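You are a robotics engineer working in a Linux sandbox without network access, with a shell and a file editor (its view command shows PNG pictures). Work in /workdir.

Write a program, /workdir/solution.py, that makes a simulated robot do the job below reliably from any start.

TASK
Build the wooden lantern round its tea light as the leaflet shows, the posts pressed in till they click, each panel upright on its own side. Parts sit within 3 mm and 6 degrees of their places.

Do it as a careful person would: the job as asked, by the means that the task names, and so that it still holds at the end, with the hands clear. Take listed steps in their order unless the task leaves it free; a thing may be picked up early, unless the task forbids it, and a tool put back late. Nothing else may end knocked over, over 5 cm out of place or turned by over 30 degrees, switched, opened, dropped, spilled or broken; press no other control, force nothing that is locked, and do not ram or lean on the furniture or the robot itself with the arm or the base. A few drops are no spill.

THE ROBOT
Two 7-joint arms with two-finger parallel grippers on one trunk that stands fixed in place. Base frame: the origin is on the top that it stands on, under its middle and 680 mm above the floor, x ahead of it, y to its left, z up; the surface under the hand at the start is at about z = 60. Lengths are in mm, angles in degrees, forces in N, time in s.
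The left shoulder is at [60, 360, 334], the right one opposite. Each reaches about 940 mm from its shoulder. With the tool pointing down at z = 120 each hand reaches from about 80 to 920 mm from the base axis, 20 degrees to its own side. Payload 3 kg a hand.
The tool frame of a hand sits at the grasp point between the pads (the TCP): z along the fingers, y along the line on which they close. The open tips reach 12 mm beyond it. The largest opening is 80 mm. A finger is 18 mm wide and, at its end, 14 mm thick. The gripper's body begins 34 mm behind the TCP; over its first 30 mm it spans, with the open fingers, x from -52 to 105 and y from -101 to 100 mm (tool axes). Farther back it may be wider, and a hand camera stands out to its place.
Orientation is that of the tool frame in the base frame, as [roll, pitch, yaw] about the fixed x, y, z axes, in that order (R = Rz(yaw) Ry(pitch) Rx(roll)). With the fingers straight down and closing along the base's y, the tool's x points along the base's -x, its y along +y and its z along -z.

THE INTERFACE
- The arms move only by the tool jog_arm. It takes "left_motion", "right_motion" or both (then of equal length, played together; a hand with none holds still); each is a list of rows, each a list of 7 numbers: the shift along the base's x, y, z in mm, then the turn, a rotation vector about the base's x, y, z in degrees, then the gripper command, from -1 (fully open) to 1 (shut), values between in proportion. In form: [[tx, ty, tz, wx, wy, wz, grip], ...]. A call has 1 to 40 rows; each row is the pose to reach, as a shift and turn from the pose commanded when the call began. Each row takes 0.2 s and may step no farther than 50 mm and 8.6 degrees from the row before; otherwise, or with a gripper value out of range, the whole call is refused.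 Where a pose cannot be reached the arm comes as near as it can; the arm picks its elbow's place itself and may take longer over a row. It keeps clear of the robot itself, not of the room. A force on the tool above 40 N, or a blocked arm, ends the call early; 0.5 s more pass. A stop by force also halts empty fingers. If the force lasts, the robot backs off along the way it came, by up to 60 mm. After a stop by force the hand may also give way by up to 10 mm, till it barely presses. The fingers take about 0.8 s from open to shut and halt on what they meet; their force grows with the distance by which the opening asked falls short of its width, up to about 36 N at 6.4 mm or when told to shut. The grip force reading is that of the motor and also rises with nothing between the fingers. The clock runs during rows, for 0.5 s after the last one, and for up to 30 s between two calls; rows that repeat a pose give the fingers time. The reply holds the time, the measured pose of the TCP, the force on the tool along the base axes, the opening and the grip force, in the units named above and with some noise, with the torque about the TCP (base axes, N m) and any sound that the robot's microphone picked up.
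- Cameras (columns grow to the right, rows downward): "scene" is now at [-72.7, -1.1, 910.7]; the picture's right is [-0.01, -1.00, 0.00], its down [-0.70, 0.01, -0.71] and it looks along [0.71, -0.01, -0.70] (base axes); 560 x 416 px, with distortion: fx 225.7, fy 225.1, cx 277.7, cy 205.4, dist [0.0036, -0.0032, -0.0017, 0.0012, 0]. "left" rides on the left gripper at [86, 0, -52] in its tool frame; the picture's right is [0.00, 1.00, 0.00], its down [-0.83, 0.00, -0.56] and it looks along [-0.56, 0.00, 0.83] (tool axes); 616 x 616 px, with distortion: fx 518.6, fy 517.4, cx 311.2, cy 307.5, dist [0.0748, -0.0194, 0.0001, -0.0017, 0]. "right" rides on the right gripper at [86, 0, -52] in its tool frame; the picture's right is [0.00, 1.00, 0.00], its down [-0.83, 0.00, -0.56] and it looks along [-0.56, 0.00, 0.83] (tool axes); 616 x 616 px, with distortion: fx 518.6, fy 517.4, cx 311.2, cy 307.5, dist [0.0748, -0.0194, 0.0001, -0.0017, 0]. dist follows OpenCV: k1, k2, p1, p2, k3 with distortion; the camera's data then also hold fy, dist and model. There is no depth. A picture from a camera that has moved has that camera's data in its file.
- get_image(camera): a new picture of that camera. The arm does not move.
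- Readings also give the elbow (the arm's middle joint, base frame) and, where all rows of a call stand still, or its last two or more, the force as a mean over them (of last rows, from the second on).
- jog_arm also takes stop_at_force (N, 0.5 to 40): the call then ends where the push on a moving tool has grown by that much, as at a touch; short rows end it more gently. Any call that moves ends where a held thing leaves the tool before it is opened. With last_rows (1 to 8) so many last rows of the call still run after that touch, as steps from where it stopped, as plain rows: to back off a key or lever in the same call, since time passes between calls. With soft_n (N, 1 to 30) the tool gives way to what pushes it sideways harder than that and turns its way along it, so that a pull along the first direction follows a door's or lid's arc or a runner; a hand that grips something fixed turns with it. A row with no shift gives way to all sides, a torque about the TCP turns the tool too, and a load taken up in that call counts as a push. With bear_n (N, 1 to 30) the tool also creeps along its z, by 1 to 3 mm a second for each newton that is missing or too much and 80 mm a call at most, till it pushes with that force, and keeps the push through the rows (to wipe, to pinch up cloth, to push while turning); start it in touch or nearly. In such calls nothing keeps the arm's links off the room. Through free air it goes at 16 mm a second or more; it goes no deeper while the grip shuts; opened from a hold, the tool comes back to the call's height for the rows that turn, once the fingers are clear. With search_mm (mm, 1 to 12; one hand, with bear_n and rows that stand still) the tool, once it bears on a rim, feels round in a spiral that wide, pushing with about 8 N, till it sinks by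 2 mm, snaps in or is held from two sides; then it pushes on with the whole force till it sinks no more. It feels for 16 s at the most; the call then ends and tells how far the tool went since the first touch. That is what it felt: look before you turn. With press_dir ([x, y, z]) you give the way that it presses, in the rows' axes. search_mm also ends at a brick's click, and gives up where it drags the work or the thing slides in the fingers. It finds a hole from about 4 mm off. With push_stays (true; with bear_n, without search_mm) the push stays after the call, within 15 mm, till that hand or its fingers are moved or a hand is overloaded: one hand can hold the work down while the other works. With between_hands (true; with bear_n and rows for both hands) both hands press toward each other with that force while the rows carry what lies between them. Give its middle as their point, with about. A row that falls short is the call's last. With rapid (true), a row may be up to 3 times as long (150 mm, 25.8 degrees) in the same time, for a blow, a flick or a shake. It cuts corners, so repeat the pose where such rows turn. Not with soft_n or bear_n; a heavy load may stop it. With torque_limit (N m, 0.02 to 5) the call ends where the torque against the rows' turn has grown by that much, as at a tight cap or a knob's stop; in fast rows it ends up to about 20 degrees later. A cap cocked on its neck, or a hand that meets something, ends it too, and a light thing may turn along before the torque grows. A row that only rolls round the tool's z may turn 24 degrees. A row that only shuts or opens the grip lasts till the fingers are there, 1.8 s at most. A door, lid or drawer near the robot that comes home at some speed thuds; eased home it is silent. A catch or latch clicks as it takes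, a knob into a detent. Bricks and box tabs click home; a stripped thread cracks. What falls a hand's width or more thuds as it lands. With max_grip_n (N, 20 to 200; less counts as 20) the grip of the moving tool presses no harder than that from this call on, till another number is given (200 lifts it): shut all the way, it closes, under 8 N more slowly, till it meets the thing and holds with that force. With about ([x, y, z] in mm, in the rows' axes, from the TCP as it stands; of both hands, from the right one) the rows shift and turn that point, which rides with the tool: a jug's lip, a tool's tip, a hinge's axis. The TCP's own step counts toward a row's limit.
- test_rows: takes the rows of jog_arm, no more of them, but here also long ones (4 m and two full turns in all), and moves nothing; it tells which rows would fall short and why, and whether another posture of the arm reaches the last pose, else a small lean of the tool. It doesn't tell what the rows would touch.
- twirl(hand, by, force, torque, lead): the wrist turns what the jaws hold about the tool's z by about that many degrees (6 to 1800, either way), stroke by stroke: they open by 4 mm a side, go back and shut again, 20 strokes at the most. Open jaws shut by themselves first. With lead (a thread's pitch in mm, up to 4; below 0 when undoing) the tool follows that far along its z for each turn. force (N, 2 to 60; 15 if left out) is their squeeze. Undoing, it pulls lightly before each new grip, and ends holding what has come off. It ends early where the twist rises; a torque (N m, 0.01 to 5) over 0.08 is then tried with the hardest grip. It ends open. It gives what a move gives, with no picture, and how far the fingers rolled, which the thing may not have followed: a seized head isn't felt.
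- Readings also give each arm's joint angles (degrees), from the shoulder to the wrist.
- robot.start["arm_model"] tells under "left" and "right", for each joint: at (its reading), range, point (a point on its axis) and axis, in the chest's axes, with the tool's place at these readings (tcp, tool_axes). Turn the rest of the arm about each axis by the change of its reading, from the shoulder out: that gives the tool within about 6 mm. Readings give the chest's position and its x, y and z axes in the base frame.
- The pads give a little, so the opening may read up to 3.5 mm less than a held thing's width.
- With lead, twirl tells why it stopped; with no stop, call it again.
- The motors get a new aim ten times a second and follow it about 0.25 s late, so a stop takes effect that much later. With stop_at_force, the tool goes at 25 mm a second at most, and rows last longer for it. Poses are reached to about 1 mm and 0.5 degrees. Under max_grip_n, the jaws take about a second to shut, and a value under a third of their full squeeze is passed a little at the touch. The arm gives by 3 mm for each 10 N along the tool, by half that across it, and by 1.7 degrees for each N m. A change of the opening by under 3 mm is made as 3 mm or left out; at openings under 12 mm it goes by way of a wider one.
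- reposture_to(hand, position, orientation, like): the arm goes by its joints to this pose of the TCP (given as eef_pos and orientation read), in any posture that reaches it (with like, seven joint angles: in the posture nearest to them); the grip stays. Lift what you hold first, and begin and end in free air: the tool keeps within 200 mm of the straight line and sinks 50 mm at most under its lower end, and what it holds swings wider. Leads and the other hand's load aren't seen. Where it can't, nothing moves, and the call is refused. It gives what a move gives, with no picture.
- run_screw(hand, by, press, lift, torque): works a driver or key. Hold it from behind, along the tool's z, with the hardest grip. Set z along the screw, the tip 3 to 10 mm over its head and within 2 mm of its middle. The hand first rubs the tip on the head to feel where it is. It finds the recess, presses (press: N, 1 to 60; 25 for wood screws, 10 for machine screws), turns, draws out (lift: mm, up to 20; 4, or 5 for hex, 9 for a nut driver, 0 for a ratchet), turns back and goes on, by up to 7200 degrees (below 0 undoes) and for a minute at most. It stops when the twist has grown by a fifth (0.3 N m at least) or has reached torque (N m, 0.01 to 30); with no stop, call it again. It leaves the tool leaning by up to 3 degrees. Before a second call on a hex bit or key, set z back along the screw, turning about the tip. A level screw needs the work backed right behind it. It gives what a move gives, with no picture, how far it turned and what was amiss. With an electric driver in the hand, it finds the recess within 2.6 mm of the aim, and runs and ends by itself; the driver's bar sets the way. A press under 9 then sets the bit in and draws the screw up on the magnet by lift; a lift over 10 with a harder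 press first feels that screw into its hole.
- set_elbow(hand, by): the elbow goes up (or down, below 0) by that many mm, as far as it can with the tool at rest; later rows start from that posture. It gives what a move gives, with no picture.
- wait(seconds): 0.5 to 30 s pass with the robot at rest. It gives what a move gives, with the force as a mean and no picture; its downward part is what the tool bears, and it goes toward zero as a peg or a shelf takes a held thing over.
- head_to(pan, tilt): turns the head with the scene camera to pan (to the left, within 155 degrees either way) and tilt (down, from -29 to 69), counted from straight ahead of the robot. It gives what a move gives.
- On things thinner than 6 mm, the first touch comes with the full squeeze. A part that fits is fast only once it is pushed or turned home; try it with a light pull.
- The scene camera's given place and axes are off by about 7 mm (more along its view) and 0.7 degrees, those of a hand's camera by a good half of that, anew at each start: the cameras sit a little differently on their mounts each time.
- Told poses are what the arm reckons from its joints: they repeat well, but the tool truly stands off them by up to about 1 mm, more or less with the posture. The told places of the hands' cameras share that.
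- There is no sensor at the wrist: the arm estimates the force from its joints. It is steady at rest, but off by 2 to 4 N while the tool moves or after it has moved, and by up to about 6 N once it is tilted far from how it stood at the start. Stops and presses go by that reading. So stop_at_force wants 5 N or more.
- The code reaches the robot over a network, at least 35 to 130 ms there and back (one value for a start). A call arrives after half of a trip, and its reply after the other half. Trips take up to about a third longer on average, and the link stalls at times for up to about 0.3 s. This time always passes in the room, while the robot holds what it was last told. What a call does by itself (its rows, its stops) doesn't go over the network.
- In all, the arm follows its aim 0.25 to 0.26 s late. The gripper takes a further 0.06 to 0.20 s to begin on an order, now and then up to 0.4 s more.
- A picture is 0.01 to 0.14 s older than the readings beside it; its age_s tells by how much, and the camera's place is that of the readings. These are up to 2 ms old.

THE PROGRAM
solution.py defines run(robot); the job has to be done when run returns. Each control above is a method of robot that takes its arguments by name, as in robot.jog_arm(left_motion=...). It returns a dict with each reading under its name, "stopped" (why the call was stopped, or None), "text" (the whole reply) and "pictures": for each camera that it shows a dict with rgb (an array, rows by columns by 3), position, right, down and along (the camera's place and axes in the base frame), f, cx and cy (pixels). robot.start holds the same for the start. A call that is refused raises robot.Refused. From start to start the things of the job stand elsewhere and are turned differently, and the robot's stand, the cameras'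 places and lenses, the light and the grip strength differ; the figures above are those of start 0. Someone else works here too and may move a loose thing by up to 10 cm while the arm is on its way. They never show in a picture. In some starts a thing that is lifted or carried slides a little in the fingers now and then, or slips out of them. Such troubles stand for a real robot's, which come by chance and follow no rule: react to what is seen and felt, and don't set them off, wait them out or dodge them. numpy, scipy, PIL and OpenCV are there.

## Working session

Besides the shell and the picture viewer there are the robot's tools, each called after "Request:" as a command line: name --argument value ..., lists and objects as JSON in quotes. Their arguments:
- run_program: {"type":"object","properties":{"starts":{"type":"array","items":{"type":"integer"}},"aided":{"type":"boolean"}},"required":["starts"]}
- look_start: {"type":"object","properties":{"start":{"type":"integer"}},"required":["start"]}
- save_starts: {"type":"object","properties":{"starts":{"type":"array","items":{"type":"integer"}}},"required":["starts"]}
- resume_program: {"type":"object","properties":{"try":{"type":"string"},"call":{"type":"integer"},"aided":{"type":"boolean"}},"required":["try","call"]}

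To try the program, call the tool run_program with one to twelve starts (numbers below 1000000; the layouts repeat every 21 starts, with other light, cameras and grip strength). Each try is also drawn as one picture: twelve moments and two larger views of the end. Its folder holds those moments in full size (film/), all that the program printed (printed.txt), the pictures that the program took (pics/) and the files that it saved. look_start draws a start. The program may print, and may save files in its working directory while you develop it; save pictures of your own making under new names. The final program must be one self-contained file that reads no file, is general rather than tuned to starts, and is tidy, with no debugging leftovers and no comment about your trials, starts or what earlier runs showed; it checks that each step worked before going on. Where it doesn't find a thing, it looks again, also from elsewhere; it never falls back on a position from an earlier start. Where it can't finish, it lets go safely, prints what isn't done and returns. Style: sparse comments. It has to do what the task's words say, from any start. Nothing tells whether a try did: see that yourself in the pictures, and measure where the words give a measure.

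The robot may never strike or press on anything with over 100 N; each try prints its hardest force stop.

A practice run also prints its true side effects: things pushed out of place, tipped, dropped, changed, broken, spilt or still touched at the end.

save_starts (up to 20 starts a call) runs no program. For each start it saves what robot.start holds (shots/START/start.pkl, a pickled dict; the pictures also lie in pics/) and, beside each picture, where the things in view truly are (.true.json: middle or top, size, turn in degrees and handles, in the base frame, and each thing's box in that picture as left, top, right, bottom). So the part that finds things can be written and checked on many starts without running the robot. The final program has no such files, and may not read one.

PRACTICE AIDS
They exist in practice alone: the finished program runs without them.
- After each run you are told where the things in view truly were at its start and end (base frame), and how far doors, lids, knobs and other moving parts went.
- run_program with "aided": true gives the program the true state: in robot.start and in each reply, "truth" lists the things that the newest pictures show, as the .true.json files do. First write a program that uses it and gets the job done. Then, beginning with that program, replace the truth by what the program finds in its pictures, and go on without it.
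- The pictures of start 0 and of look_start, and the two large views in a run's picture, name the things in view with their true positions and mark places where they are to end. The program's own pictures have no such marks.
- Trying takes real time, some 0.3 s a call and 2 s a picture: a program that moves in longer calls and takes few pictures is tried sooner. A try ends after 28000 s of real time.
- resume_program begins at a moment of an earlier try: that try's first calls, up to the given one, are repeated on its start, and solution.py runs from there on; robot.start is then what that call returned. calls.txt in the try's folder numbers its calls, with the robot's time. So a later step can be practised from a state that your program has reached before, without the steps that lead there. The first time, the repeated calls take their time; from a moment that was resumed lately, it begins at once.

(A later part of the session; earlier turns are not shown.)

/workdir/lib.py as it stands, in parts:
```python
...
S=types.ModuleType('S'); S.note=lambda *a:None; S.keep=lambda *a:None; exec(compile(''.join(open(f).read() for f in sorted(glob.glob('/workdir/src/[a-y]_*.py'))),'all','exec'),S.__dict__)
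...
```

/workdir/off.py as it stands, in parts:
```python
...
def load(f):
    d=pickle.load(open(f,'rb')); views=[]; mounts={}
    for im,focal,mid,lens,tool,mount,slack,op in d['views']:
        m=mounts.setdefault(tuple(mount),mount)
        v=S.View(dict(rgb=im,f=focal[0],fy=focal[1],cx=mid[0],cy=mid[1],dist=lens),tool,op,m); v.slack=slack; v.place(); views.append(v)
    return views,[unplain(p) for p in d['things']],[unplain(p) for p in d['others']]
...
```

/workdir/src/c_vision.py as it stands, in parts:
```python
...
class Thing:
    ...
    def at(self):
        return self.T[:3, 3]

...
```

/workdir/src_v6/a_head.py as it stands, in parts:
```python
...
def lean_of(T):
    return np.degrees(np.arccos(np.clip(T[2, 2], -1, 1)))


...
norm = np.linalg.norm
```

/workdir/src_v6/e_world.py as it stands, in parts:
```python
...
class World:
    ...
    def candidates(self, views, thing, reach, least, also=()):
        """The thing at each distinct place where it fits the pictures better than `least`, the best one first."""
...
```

```bash
cd /workdir && cat > t27.py <<'EOF'
from off import *
import resource
S.note=lambda *a: None
for f in sorted(glob.glob('runs/02[67]_start*/k*_close.pkl')):
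    views,(thing,),others=load(f); w=S.World(); w.things=others+[thing]
    w.z=[t for t in others if t.kind in('base','lantern')][0].at[2]; T=thing.T; thing.fallen=thing.lost=True
    c=w.candidates(views[3:],thing,130,0.26)
    print(f.split('start')[1][:8],thing.kind,f'lean{S.lean_of(T):.0f}',len(c),c and f'{S.norm(c[0].middle-thing.middle):.1f}',end=' | ')
print(resource.getrusage(resource.RUSAGE_SELF).ru_maxrss//1024)
EOF
python t27.py
```

```text
47/k006_ tea light lean0 3 0.3 | 51/k052_ house lean6 1 0.2 | 51/k057_ house lean91 1 0.3 | 51/k063_ house lean89 1 0.7 | 51/k069_ house lean89 1 0.6 | 59/k040_ post lean0 1 0.6 | 210/k006 tea light lean0 3 0.3 | 210/k078 roof lean0 1 0.4 | 212/k017 post lean1 1 0.0 | 212/k022 post lean0 1 0.2 | 212/k055 fir lean2 2 0.6 | 217/k034 post lean0 1 1.0 | 219/k055 star lean7 1 0.3 | 185
```

Request:
run_program --starts '[211,216,218,220,222,223,224,225,226,227,228,229]'

```text
start 211: the program ran to its end; ended at 709 s after 520 calls; force stops 0; side effects: none; picture: runs/028_start211/film.png
truly, at the start (base frame, mm): lantern base middle [176.0, -39.0, 6.0], turned 126.0 degrees; battery tea light middle [409.0, -80.0, 18.0], turned -34.0 degrees; fir panel middle [457.0, -185.0, 49.0], turned -95.0 degrees; house panel middle [448.0, -289.0, 49.0], turned -95.0 degrees; star panel middle [380.0, 179.0, 49.0], turned -74.0 degrees; heart panel middle [408.0, 79.0, 49.0], turned -74.0 degrees; lantern roof middle [228.0, -218.0, 17.0], turned -103.0 degrees; corner post middle [177.0, 159.0, 58.0], turned -68.0 degrees; corner post middle [233.0, 182.0, 58.0], turned -68.0 degrees; corner post middle [200.0, 104.0, 58.0], turned -68.0 degrees; corner post middle [255.0, 126.0, 58.0], turned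 -68.0 degrees; panel holder middle [452.0, -237.0, 11.0], turned -95.0 degrees; leaflet middle [614.0, -60.0, 133.0], turned -90.0 degrees; panel holder middle [394.0, 129.0, 11.0], turned -74.0 degrees; letter t type middle [355.0, 360.0, 12.0], turned -97.0 degrees; brass heart middle [367.0, 420.0, 12.0], turned -86.0 degrees
truly, at the end (base frame, mm): lantern base middle [374.0, -78.0, 6.0], turned 124.0 degrees; fir panel middle [340.0, -102.0, 57.0], turned -56.0 degrees; star panel middle [350.0, -44.0, 57.0], turned -146.0 degrees; heart panel middle [409.0, -54.0, 57.0], turned -55.0 degrees; lantern roof middle [374.0, -78.0, 119.0], turned -56.0 degrees; corner post middle [432.0, -89.0, 57.0], turned -145.0 degrees; corner post middle [363.0, -136.0, 57.0], turned -56.0 degrees; corner post middle [385.0, -19.0, 57.0], turned -56.0 degrees; corner post middle [315.0, -67.0, 57.0], turned -55.0 degrees; leaflet middle [544.0, 600.0, 133.0], turned -90.0 degrees
Setback: the tea light is not where it was.
The lantern is built.

start 216: the program ran to its end; ended at 637 s after 463 calls; force stops 0; side effects: none; picture: runs/028_start216/film.png
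truly, at the start (base frame, mm): lantern base middle [291.0, -85.0, 6.0], turned -44.0 degrees; battery tea light middle [416.0, -6.0, 18.0], turned -106.0 degrees; fir panel middle [423.0, -250.0, 49.0], turned -94.0 degrees; house panel middle [416.0, -353.0, 49.0], turned -94.0 degrees; star panel middle [341.0, 224.0, 49.0], turned -84.0 degrees; heart panel middle [352.0, 120.0, 49.0], turned -84.0 degrees; lantern roof middle [258.0, -265.0, 17.0], turned -110.0 degrees; corner post middle [131.0, 176.0, 58.0], turned -80.0 degrees; corner post middle [190.0, 186.0, 58.0], turned -80.0 degrees; corner post middle [141.0, 117.0, 58.0], turned -80.0 degrees; corner post middle [200.0, 127.0, 58.0], turned -80.0 degrees; leaflet middle [592.0, -143.0, 133.0], turned -88.0 degrees; panel holder middle [419.0, -302.0, 11.0], turned -94.0 degrees; panel holder middle [346.0, 172.0, 11.0], turned -84.0 degrees; letter t type middle [355.0, 360.0, 12.0], turned -97.0 degrees; brass heart middle [367.0, 420.0, 12.0], turned -86.0 degrees
truly, at the end (base frame, mm): lantern base middle [292.0, -86.0, 6.0], turned -44.0 degrees; star panel middle [261.0, -57.0, 57.0], turned -134.0 degrees; lantern roof middle [292.0, -86.0, 119.0], turned -44.0 degrees; corner post middle [291.0, -27.0, 57.0], turned -44.0 degrees; corner post middle [351.0, -85.0, 57.0], turned -44.0 degrees; corner post middle [232.0, -87.0, 57.0], turned -44.0 degrees; corner post middle [292.0, -145.0, 57.0], turned -45.0 degrees; leaflet middle [544.0, 600.0, 133.0], turned -90.0 degrees
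The lantern is built.

start 218: the program ran to its end; ended at 648 s after 473 calls; force stops 0; side effects: none; picture: runs/028_start218/film.png
truly, at the start (base frame, mm): lantern base middle [206.0, -33.0, 6.0], turned -35.0 degrees; battery tea light middle [251.0, -377.0, 18.0], turned 43.0 degrees; fir panel middle [429.0, -194.0, 49.0], turned -90.0 degrees; house panel middle [429.0, -298.0, 49.0], turned -90.0 degrees; star panel middle [415.0, 243.0, 49.0], turned -92.0 degrees; heart panel middle [412.0, 139.0, 49.0], turned -92.0 degrees; lantern roof middle [212.0, -220.0, 17.0], turned 132.0 degrees; corner post middle [250.0, 155.0, 58.0], turned -79.0 degrees; corner post middle [309.0, 167.0, 58.0], turned -79.0 degrees; corner post middle [262.0, 96.0, 58.0], turned -79.0 degrees; corner post middle [321.0, 108.0, 58.0], turned -79.0 degrees; leaflet middle [591.0, -28.0, 133.0], turned -94.0 degrees; panel holder middle [413.0, 191.0, 11.0], turned -92.0 degrees; panel holder middle [429.0, -246.0, 11.0], turned -90.0 degrees; leaflet middle [544.0, 600.0, 133.0], turned -90.0 degrees; letter t type middle [355.0, 360.0, 12.0], turned -97.0 degrees
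truly, at the end (base frame, mm): lantern base middle [206.0, -36.0, 6.0], turned -35.0 degrees; house panel middle [241.0, -59.0, 57.0], turned -125.0 degrees; star panel middle [171.0, -11.0, 57.0], turned -125.0 degrees; lantern roof middle [207.0, -36.0, 119.0], turned 55.0 degrees; corner post middle [264.0, -25.0, 57.0], turned -125.0 degrees; corner post middle [195.0, 23.0, 57.0], turned -35.0 degrees; corner post middle [147.0, -46.0, 57.0], turned -35.0 degrees; corner post middle [216.0, -94.0, 57.0], turned -125.0 degrees; leaflet middle [544.0, 600.0, 133.0], turned -90.0 degrees
The lantern is built.

start 220: the program ran to its end; ended at 786 s after 402 calls; force stops 0; side effects: none; picture: runs/028_start220/film.png
truly, at the start (base frame, mm): lantern base middle [200.0, -97.0, 6.0], turned -47.0 degrees; battery tea light middle [568.0, -330.0, 18.0], turned -103.0 degrees; fir panel middle [411.0, -227.0, 49.0], turned -91.0 degrees; house panel middle [409.0, -331.0, 49.0], turned -91.0 degrees; star panel middle [366.0, 190.0, 49.0], turned -84.0 degrees; heart panel middle [377.0, 86.0, 49.0], turned -84.0 degrees; lantern roof middle [274.0, -354.0, 17.0], turned 67.0 degrees; corner post middle [203.0, 194.0, 58.0], turned -93.0 degrees; corner post middle [263.0, 191.0, 58.0], turned -93.0 degrees; corner post middle [200.0, 134.0, 58.0], turned -93.0 degrees; corner post middle [260.0, 131.0, 58.0], turned -93.0 degrees; leaflet middle [592.0, -27.0, 133.0], turned -95.0 degrees; panel holder middle [410.0, -279.0, 11.0], turned -91.0 degrees; panel holder middle [371.0, 138.0, 11.0], turned -84.0 degrees; letter t type middle [355.0, 360.0, 12.0], turned -97.0 degrees; brass heart middle [367.0, 420.0, 12.0], turned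 -86.0 degrees
truly, at the end (base frame, mm): lantern base middle [200.0, -97.0, 6.0], turned -47.0 degrees; fir panel middle [411.0, -227.0, 49.0], turned -91.0 degrees; house panel middle [409.0, -331.0, 49.0], turned -91.0 degrees; star panel middle [366.0, 190.0, 49.0], turned -84.0 degrees; heart panel middle [377.0, 86.0, 49.0], turned -84.0 degrees; lantern roof middle [274.0, -354.0, 17.0], turned 67.0 degrees; corner post middle [203.0, 194.0, 58.0], turned -93.0 degrees; corner post middle [263.0, 191.0, 58.0], turned -93.0 degrees; corner post middle [200.0, 134.0, 58.0], turned -93.0 degrees; corner post middle [260.0, 131.0, 58.0], turned -93.0 degrees; leaflet middle [544.0, 600.0, 133.0], turned -90.0 degrees
Setback: the tea light slipped out of the fingers.
Setback: the tea light was not found.
Setback: the tea light was not found.
Setback: the tea light was not found.
Not done: tea light, post, post, post, post, fir, house, star, heart, roof.

start 222: the program ran to its end; ended at 782 s after 552 calls; force stops 0; side effects: none; picture: runs/028_start222/film.png
truly, at the start (base frame, mm): lantern base middle [269.0, -97.0, 6.0], turned 19.0 degrees; battery tea light middle [436.0, -100.0, 18.0], turned -171.0 degrees; fir panel middle [419.0, -192.0, 49.0], turned -81.0 degrees; house panel middle [435.0, -294.0, 49.0], turned -81.0 degrees; star panel middle [368.0, 197.0, 49.0], turned -60.0 degrees; heart panel middle [420.0, 107.0, 49.0], turned -60.0 degrees; lantern roof middle [265.0, -317.0, 17.0], turned -121.0 degrees; corner post middle [166.0, 178.0, 58.0], turned -92.0 degrees; corner post middle [226.0, 176.0, 58.0], turned -92.0 degrees; corner post middle [163.0, 118.0, 58.0], turned -92.0 degrees; corner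 post middle [223.0, 116.0, 58.0], turned -92.0 degrees; panel holder middle [427.0, -243.0, 11.0], turned -81.0 degrees; leaflet middle [614.0, -60.0, 133.0], turned -90.0 degrees; panel holder middle [394.0, 152.0, 11.0], turned -60.0 degrees; letter t type middle [355.0, 360.0, 12.0], turned -97.0 degrees; brass heart middle [367.0, 420.0, 12.0], turned -86.0 degrees
truly, at the end (base frame, mm): lantern base middle [267.0, -93.0, 6.0], turned 20.0 degrees; fir panel middle [228.0, -107.0, 57.0], turned -70.0 degrees; house panel middle [281.0, -132.0, 57.0], turned -160.0 degrees; lantern roof middle [267.0, -93.0, 119.0], turned 109.0 degrees; corner post middle [292.0, -39.0, 57.0], turned -70.0 degrees; corner post middle [213.0, -67.0, 57.0], turned -70.0 degrees; corner post middle [321.0, -118.0, 57.0], turned -70.0 degrees; corner post middle [241.0, -146.0, 57.0], turned 20.0 degrees; leaflet middle [544.0, 600.0, 133.0], turned -90.0 degrees
Setback: the tea light slipped out of the fingers.
Setback: the house slipped out of the fingers.
The lantern is built.

start 223: the program ran to its end; ended at 687 s after 501 calls; force stops 0; side effects: none; picture: runs/028_start223/film.png
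truly, at the start (base frame, mm): lantern base middle [171.0, -4.0, 6.0], turned -178.0 degrees; battery tea light middle [293.0, -83.0, 18.0], turned 10.0 degrees; fir panel middle [441.0, -253.0, 49.0], turned -92.0 degrees; house panel middle [438.0, -357.0, 49.0], turned -92.0 degrees; star panel middle [411.0, 118.0, 49.0], turned -117.0 degrees; heart panel middle [363.0, 26.0, 49.0], turned -117.0 degrees; lantern roof middle [215.0, -214.0, 17.0], turned 123.0 degrees; corner post middle [198.0, 214.0, 58.0], turned -95.0 degrees; corner post middle [258.0, 209.0, 58.0], turned -95.0 degrees; corner post middle [193.0, 154.0, 58.0], turned -95.0 degrees; corner post middle [253.0, 149.0, 58.0], turned -95.0 degrees; panel holder middle [440.0, -305.0, 11.0], turned -92.0 degrees; leaflet middle [590.0, -9.0, 133.0], turned -91.0 degrees; letter t type middle [355.0, 360.0, 12.0], turned -97.0 degrees; brass heart middle [367.0, 420.0, 12.0], turned -86.0 degrees; panel holder middle [387.0, 72.0, 11.0], turned -117.0 degrees
truly, at the end (base frame, mm): lantern base middle [245.0, -6.0, 6.0], turned -176.0 degrees; heart panel middle [204.0, -10.0, 57.0], turned -86.0 degrees; lantern roof middle [246.0, -7.0, 119.0], turned 94.0 degrees; corner post middle [284.0, 39.0, 57.0], turned -85.0 degrees; corner post middle [200.0, 33.0, 57.0], turned -86.0 degrees; corner post middle [290.0, -45.0, 57.0], turned -86.0 degrees; corner post middle [207.0, -51.0, 57.0], turned 4.0 degrees; leaflet middle [544.0, 600.0, 133.0], turned -90.0 degrees
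The lantern is built.

start 224: the program ran to its end; ended at 655 s after 481 calls; force stops 0; side effects: none; picture: runs/028_start224/film.png
truly, at the start (base frame, mm): lantern base middle [338.0, -58.0, 6.0], turned 176.0 degrees; battery tea light middle [130.0, -29.0, 18.0], turned -132.0 degrees; fir panel middle [445.0, -196.0, 49.0], turned -90.0 degrees; house panel middle [445.0, -300.0, 49.0], turned -90.0 degrees; star panel middle [379.0, 192.0, 49.0], turned -111.0 degrees; heart panel middle [342.0, 95.0, 49.0], turned -111.0 degrees; lantern roof middle [232.0, -268.0, 17.0], turned -25.0 degrees; corner post middle [132.0, 121.0, 58.0], turned -74.0 degrees; corner post middle [190.0, 137.0, 58.0], turned -74.0 degrees; corner post middle [148.0, 63.0, 58.0], turned -74.0 degrees; corner post middle [206.0, 79.0, 58.0], turned -74.0 degrees; panel holder middle [445.0, -248.0, 11.0], turned -90.0 degrees; leaflet middle [594.0, -88.0, 133.0], turned -91.0 degrees; panel holder middle [360.0, 144.0, 11.0], turned -111.0 degrees
truly, at the end (base frame, mm): lantern base middle [337.0, -59.0, 6.0], turned 176.0 degrees; fir panel middle [295.0, -56.0, 57.0], turned -94.0 degrees; heart panel middle [379.0, -62.0, 57.0], turned -94.0 degrees; lantern roof middle [338.0, -59.0, 119.0], turned -94.0 degrees; corner post middle [298.0, -14.0, 57.0], turned -94.0 degrees; corner post middle [292.0, -98.0, 57.0], turned -4.0 degrees; corner post middle [382.0, -20.0, 57.0], turned -94.0 degrees; corner post middle [376.0, -104.0, 57.0], turned -94.0 degrees; leaflet middle [544.0, 600.0, 133.0], turned -90.0 degrees
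Setback: the fir is not where it was.
The lantern is built.

start 225: the program ran to its end; ended at 707 s after 514 calls; force stops 0; side effects: none; picture: runs/028_start225/film.png
truly, at the start (base frame, mm): lantern base middle [859.0, -31.0, 66.0], turned 79.0 degrees; battery tea light middle [725.0, -9.0, 78.0], turned -178.0 degrees; fir panel middle [638.0, 79.0, 109.0], turned 95.0 degrees; house panel middle [628.0, 182.0, 109.0], turned 95.0 degrees; star panel middle [669.0, -223.0, 109.0], turned 105.0 degrees; heart panel middle [642.0, -122.0, 109.0], turned 105.0 degrees; lantern roof middle [814.0, 223.0, 77.0], turned 179.0 degrees; corner post middle [844.0, -232.0, 118.0], turned 91.0 degrees; corner post middle [784.0, -234.0, 118.0], turned 91.0 degrees; corner post middle [842.0, -172.0, 118.0], turned 91.0 degrees; corner post middle [782.0, -174.0, 118.0], turned 91.0 degrees; leaflet middle [461.0, 8.0, 193.0], turned 89.0 degrees; panel holder middle [633.0, 131.0, 71.0], turned 95.0 degrees; panel holder middle [656.0, -172.0, 71.0], turned 105.0 degrees; letter t type middle [695.0, -410.0, 72.0], turned 83.0 degrees; post holder middle [813.0, -203.0, 71.0], turned 91.0 degrees
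truly, at the end (base frame, mm): lantern base middle [747.0, -42.0, 66.0], turned 75.0 degrees; heart panel middle [706.0, -31.0, 117.0], turned 75.0 degrees; lantern roof middle [746.0, -42.0, 179.0], turned 166.0 degrees; corner post middle [717.0, 10.0, 117.0], turned 75.0 degrees; corner post middle [777.0, -93.0, 117.0], turned 75.0 degrees; corner post middle [695.0, -71.0, 117.0], turned 76.0 degrees; corner post middle [798.0, -12.0, 117.0], turned 76.0 degrees; leaflet middle [506.0, -650.0, 193.0], turned 90.0 degrees
The lantern is built.

start 226: the program ran to its end; ended at 682 s after 483 calls; force stops 0; side effects: none; picture: runs/028_start226/film.png
truly, at the start (base frame, mm): lantern base middle [149.0, -5.0, 6.0], turned -127.0 degrees; battery tea light middle [221.0, -365.0, 18.0], turned -21.0 degrees; fir panel middle [443.0, -127.0, 49.0], turned -93.0 degrees; house panel middle [437.0, -231.0, 49.0], turned -93.0 degrees; star panel middle [378.0, 141.0, 49.0], turned -100.0 degrees; heart panel middle [360.0, 39.0, 49.0], turned -100.0 degrees; lantern roof middle [199.0, -209.0, 17.0], turned 7.0 degrees; corner post middle [204.0, 203.0, 58.0], turned -87.0 degrees; corner post middle [264.0, 207.0, 58.0], turned -87.0 degrees; corner post middle [207.0, 144.0, 58.0], turned -87.0 degrees; corner post middle [267.0, 147.0, 58.0], turned -87.0 degrees; leaflet middle [596.0, -1.0, 133.0], turned -89.0 degrees; panel holder middle [440.0, -179.0, 11.0], turned -93.0 degrees; letter t type middle [355.0, 360.0, 12.0], turned -97.0 degrees; panel holder middle [369.0, 90.0, 11.0], turned -100.0 degrees; brass heart middle [367.0, 420.0, 12.0], turned -86.0 degrees
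truly, at the end (base frame, mm): lantern base middle [316.0, -93.0, 6.0], turned -130.0 degrees; fir panel middle [285.0, -66.0, 57.0], turned -130.0 degrees; lantern roof middle [317.0, -93.0, 119.0], turned -40.0 degrees; corner post middle [376.0, -88.0, 57.0], turned -40.0 degrees; corner post middle [311.0, -34.0, 57.0], turned -130.0 degrees; corner post middle [321.0, -152.0, 57.0], turned -40.0 degrees; corner post middle [257.0, -98.0, 57.0], turned -40.0 degrees; leaflet middle [544.0, 600.0, 133.0], turned -90.0 degrees
The lantern is built.

start 227: the program ran to its end; ended at 628 s after 489 calls; force stops 0; side effects: none; picture: runs/028_start227/film.png
truly, at the start (base frame, mm): lantern base middle [856.0, 55.0, 66.0], turned 142.0 degrees; battery tea light middle [644.0, 31.0, 78.0], turned 56.0 degrees; fir panel middle [631.0, 144.0, 109.0], turned 86.0 degrees; house panel middle [638.0, 248.0, 109.0], turned 86.0 degrees; star panel middle [632.0, -233.0, 109.0], turned 91.0 degrees; heart panel middle [630.0, -129.0, 109.0], turned 91.0 degrees; lantern roof middle [835.0, 289.0, 77.0], turned -99.0 degrees; corner post middle [787.0, -173.0, 118.0], turned 106.0 degrees; corner post middle [730.0, -191.0, 118.0], turned 106.0 degrees; corner post middle [770.0, -116.0, 118.0], turned 106.0 degrees; corner post middle [713.0, -133.0, 118.0], turned 106.0 degrees; leaflet middle [469.0, 12.0, 193.0], turned 93.0 degrees; panel holder middle [634.0, 196.0, 71.0], turned 86.0 degrees; panel holder middle [631.0, -181.0, 71.0], turned 91.0 degrees; post holder middle [750.0, -153.0, 71.0], turned 106.0 degrees; letter t type middle [695.0, -410.0, 72.0], turned 83.0 degrees
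truly, at the end (base frame, mm): lantern base middle [739.0, 2.0, 66.0], turned 144.0 degrees; house panel middle [705.0, 27.0, 117.0], turned 54.0 degrees; heart panel middle [714.0, -32.0, 117.0], turned 143.0 degrees; lantern roof middle [739.0, 2.0, 179.0], turned -127.0 degrees; corner post middle [730.0, 60.0, 117.0], turned 143.0 degrees; corner post middle [798.0, 10.0, 117.0], turned 54.0 degrees; corner post middle [680.0, -7.0, 117.0], turned 143.0 degrees; corner post middle [748.0, -57.0, 117.0], turned 144.0 degrees; leaflet middle [506.0, -650.0, 193.0], turned 90.0 degrees
The lantern is built.

start 228: the program ran to its end; ended at 643 s after 488 calls; force stops 0; side effects: none; picture: runs/028_start228/film.png
truly, at the start (base frame, mm): lantern base middle [155.0, -144.0, 6.0], turned 25.0 degrees; battery tea light middle [194.0, -7.0, 18.0], turned 120.0 degrees; fir panel middle [419.0, -231.0, 49.0], turned -96.0 degrees; house panel middle [408.0, -334.0, 49.0], turned -96.0 degrees; star panel middle [399.0, 94.0, 49.0], turned -119.0 degrees; heart panel middle [348.0, 3.0, 49.0], turned -119.0 degrees; lantern roof middle [271.0, -325.0, 17.0], turned -22.0 degrees; corner post middle [190.0, 203.0, 58.0], turned -127.0 degrees; corner post middle [238.0, 167.0, 58.0], turned -127.0 degrees; corner post middle [154.0, 155.0, 58.0], turned -127.0 degrees; corner post middle [202.0, 119.0, 58.0], turned -127.0 degrees; panel holder middle [414.0, -282.0, 11.0], turned -96.0 degrees; leaflet middle [592.0, -119.0, 133.0], turned -86.0 degrees; panel holder middle [374.0, 49.0, 11.0], turned -119.0 degrees
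truly, at the end (base frame, mm): lantern base middle [313.0, -134.0, 6.0], turned 27.0 degrees; fir panel middle [350.0, -114.0, 57.0], turned -63.0 degrees; house panel middle [294.0, -97.0, 57.0], turned -153.0 degrees; heart panel middle [276.0, -154.0, 57.0], turned -63.0 degrees; lantern roof middle [313.0, -133.0, 119.0], turned -63.0 degrees; corner post middle [370.0, -152.0, 57.0], turned -63.0 degrees; corner post middle [295.0, -190.0, 57.0], turned -63.0 degrees; corner post middle [331.0, -77.0, 57.0], turned -63.0 degrees; corner post middle [256.0, -116.0, 57.0], turned -153.0 degrees; leaflet middle [544.0, 600.0, 133.0], turned -90.0 degrees
The lantern is built.

start 229: the program ran to its end; ended at 679 s after 494 calls; force stops 0; side effects: none; picture: runs/028_start229/film.png
truly, at the start (base frame, mm): lantern base middle [196.0, -96.0, 6.0], turned -61.0 degrees; battery tea light middle [366.0, -149.0, 18.0], turned 1.0 degrees; fir panel middle [435.0, -257.0, 49.0], turned -88.0 degrees; house panel middle [439.0, -361.0, 49.0], turned -88.0 degrees; star panel middle [371.0, 214.0, 49.0], turned -75.0 degrees; heart panel middle [399.0, 114.0, 49.0], turned -75.0 degrees; lantern roof middle [281.0, -273.0, 17.0], turned -47.0 degrees; corner post middle [136.0, 120.0, 58.0], turned -53.0 degrees; corner post middle [184.0, 156.0, 58.0], turned -53.0 degrees; corner post middle [173.0, 72.0, 58.0], turned -53.0 degrees; corner post middle [220.0, 109.0, 58.0], turned -53.0 degrees; panel holder middle [437.0, -309.0, 11.0], turned -88.0 degrees; leaflet middle [600.0, -51.0, 133.0], turned -87.0 degrees; panel holder middle [385.0, 164.0, 11.0], turned -75.0 degrees; letter t type middle [355.0, 360.0, 12.0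], turned -97.0 degrees; brass heart middle [367.0, 420.0, 12.0], turned -86.0 degrees
truly, at the end (base frame, mm): lantern base middle [381.0, -26.0, 6.0], turned -60.0 degrees; fir panel middle [344.0, -47.0, 57.0], turned -60.0 degrees; star panel middle [360.0, 11.0, 57.0], turned -150.0 degrees; lantern roof middle [381.0, -26.0, 119.0], turned -61.0 degrees; corner post middle [438.0, -42.0, 57.0], turned 29.0 degrees; corner post middle [323.0, -10.0, 57.0], turned -61.0 degrees; corner post middle [396.0, 31.0, 57.0], turned -61.0 degrees; corner post middle [365.0, -83.0, 57.0], turned -60.0 degrees; leaflet middle [544.0, 600.0, 133.0], turned -90.0 degrees
The lantern is built.
```

```bash
cd /workdir && ls runs/028_start220 && python st.py 028 && wc -l runs/028_start220/log.txt && cat runs/028_start220/printed.txt | tail -30
```

```text
calls.txt
film
film.png
k001_survey.pkl
k002_pick.pkl
k003_pick.pkl
k004_pick.pkl
k005_round.pkl
k006_close.pkl
k007_round.pkl
k008_close.pkl
k009_close.pkl
k010_round.pkl
k011_close.pkl
k012_close.pkl
k013_close.pkl
k014_round.pkl
k015_round.pkl
k016_close.pkl
k017_close.pkl
k018_close.pkl
k019_round.pkl
k020_close.pkl
k021_close.pkl
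k022_close.pkl
k023_round.pkl
k024_round.pkl
k025_close.pkl
k026_close.pkl
k027_round.pkl
k028_close.pkl
k029_close.pkl
k030_close.pkl
log.txt
pics
printed.txt
solution.py
start211 teL2 [#46 tea light is not where it was ] teL2 SLIDE poR2 s poR1 s poR1 poR1 fiL1 hoL1 s stR1 heR0 roL1 s cpu 91 | The lantern is built.
start216 teL1 poR3 poR3 s poR2 poR5 s fiL0 hoL2 stR2 heR1 roL1 s cpu 62 | The lantern is built.
start218 teL5 poL3 poL2 s poR1 poR1 fiL2 hoL1 stR2 heR1 roL2 s cpu 65 | The lantern is built.
start220 teR4 [#61 SLIP rz249] [#176 tea light was not found ] cpu 219 | Not done: tea light, post, p
start222 teL2 [#56 SLIP jz137] teL1r poL4 s poR3 s poR2 poR3 s fiL0 hoL1 [#348 SLIP jz133] hoL1r stR2 heL1 roL2 cpu 104 | The lantern is built.
start223 teL3 SLIDE poR3 poR1 poR1 s poR2 s fiL1 hoR2 stL1 heR2 roL2 cpu 84 | The lantern is built.
start224 teL4 poR2 poR1 s poR3 s poR3 fiL1 [#258 fir is not where it was ] fiL1 hoL1 stR1 heR1 roL2 cpu 71 | The lantern is built.
start225 teR7 REF#63 SLIDE poR3 s poR1 s poR2 poR2 s fiR3 hoL2 stR0 s heR1 roL2 cpu 71 | The lantern is built.
start226 teL7 SLIDE poR2 s poR2 poR1 poR2 s fiL1 hoL0 stR1 heL1 roL2 s cpu 84 | The lantern is built.
start227 SLIDE teL1 poR3 s poR2 poR1 s poR1 fiL2 hoL0 stR2 heR0 roL2 cpu 74 | The lantern is built.
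start228 teL2 SLIDE poR4 poR3 s poR2 s poR2 s fiL0 hoL1 stL1 heL0 roL2 cpu 76 | The lantern is built.
start229 teL1 SLIDE poR1 poR1 poR2 poL5 fiL0 hoR2 stR1 heR1 s roL1 cpu 84 | The lantern is built.
429 runs/028_start220/log.txt
Setback: the tea light slipped out of the fingers.
Setback: the tea light was not found.
Setback: the tea light was not found.
Setback: the tea light was not found.
Not done: tea light, post, post, post, post, fir, house, star, heart, roof.
```

```bash
cd /workdir && cat lg.sh && cat kv.py && wc -l src/*.py
```

```text
#!/bin/bash
# lg.sh RUN FROM TO [width]: log between call numbers, without moves
awk -v a=$2 -v b=$3 '/^  #[0-9]/{n=substr($1,2)+0} n>=a&&n<=b' runs/$1/log.txt | grep -v "kept\|KEYS" | grep -v "${5:-^  #}" | cut -c1-${4:-130}
from off import *
# kv.py out scale run:k[:i,j] ...
ims=[]
for a in sys.argv[3:]:
    r,k,*idx=a.split(':'); f=glob.glob(f'runs/{r}/k{int(k):03d}_*.pkl')[0]
    views,things,others=load(f)
    for i in (eval(idx[0]+',') if idx else range(min(3,len(views)))): ims.append(draw(views[i],things if not os.environ.get('RAW') else [],things+others,float(sys.argv[2])))
n=3 if len(ims)>4 or len(ims)==3 else 2
while len(ims)%n: ims.append(ims[0]*0)
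cv2.imwrite(f'v/{sys.argv[1]}.png',np.vstack([np.hstack(ims[k:k+n]) for k in range(0,len(ims),n)])[...,::-1])
    77 src/a_head.py
   268 src/b_shapes.py
   425 src/c_vision.py
    99 src/d_arm.py
   166 src/e_world.py
   294 src/f_motion.py
   363 src/g_job.py
   494 src/h_job.py
    99 src/z_dev.py
  2285 total
```

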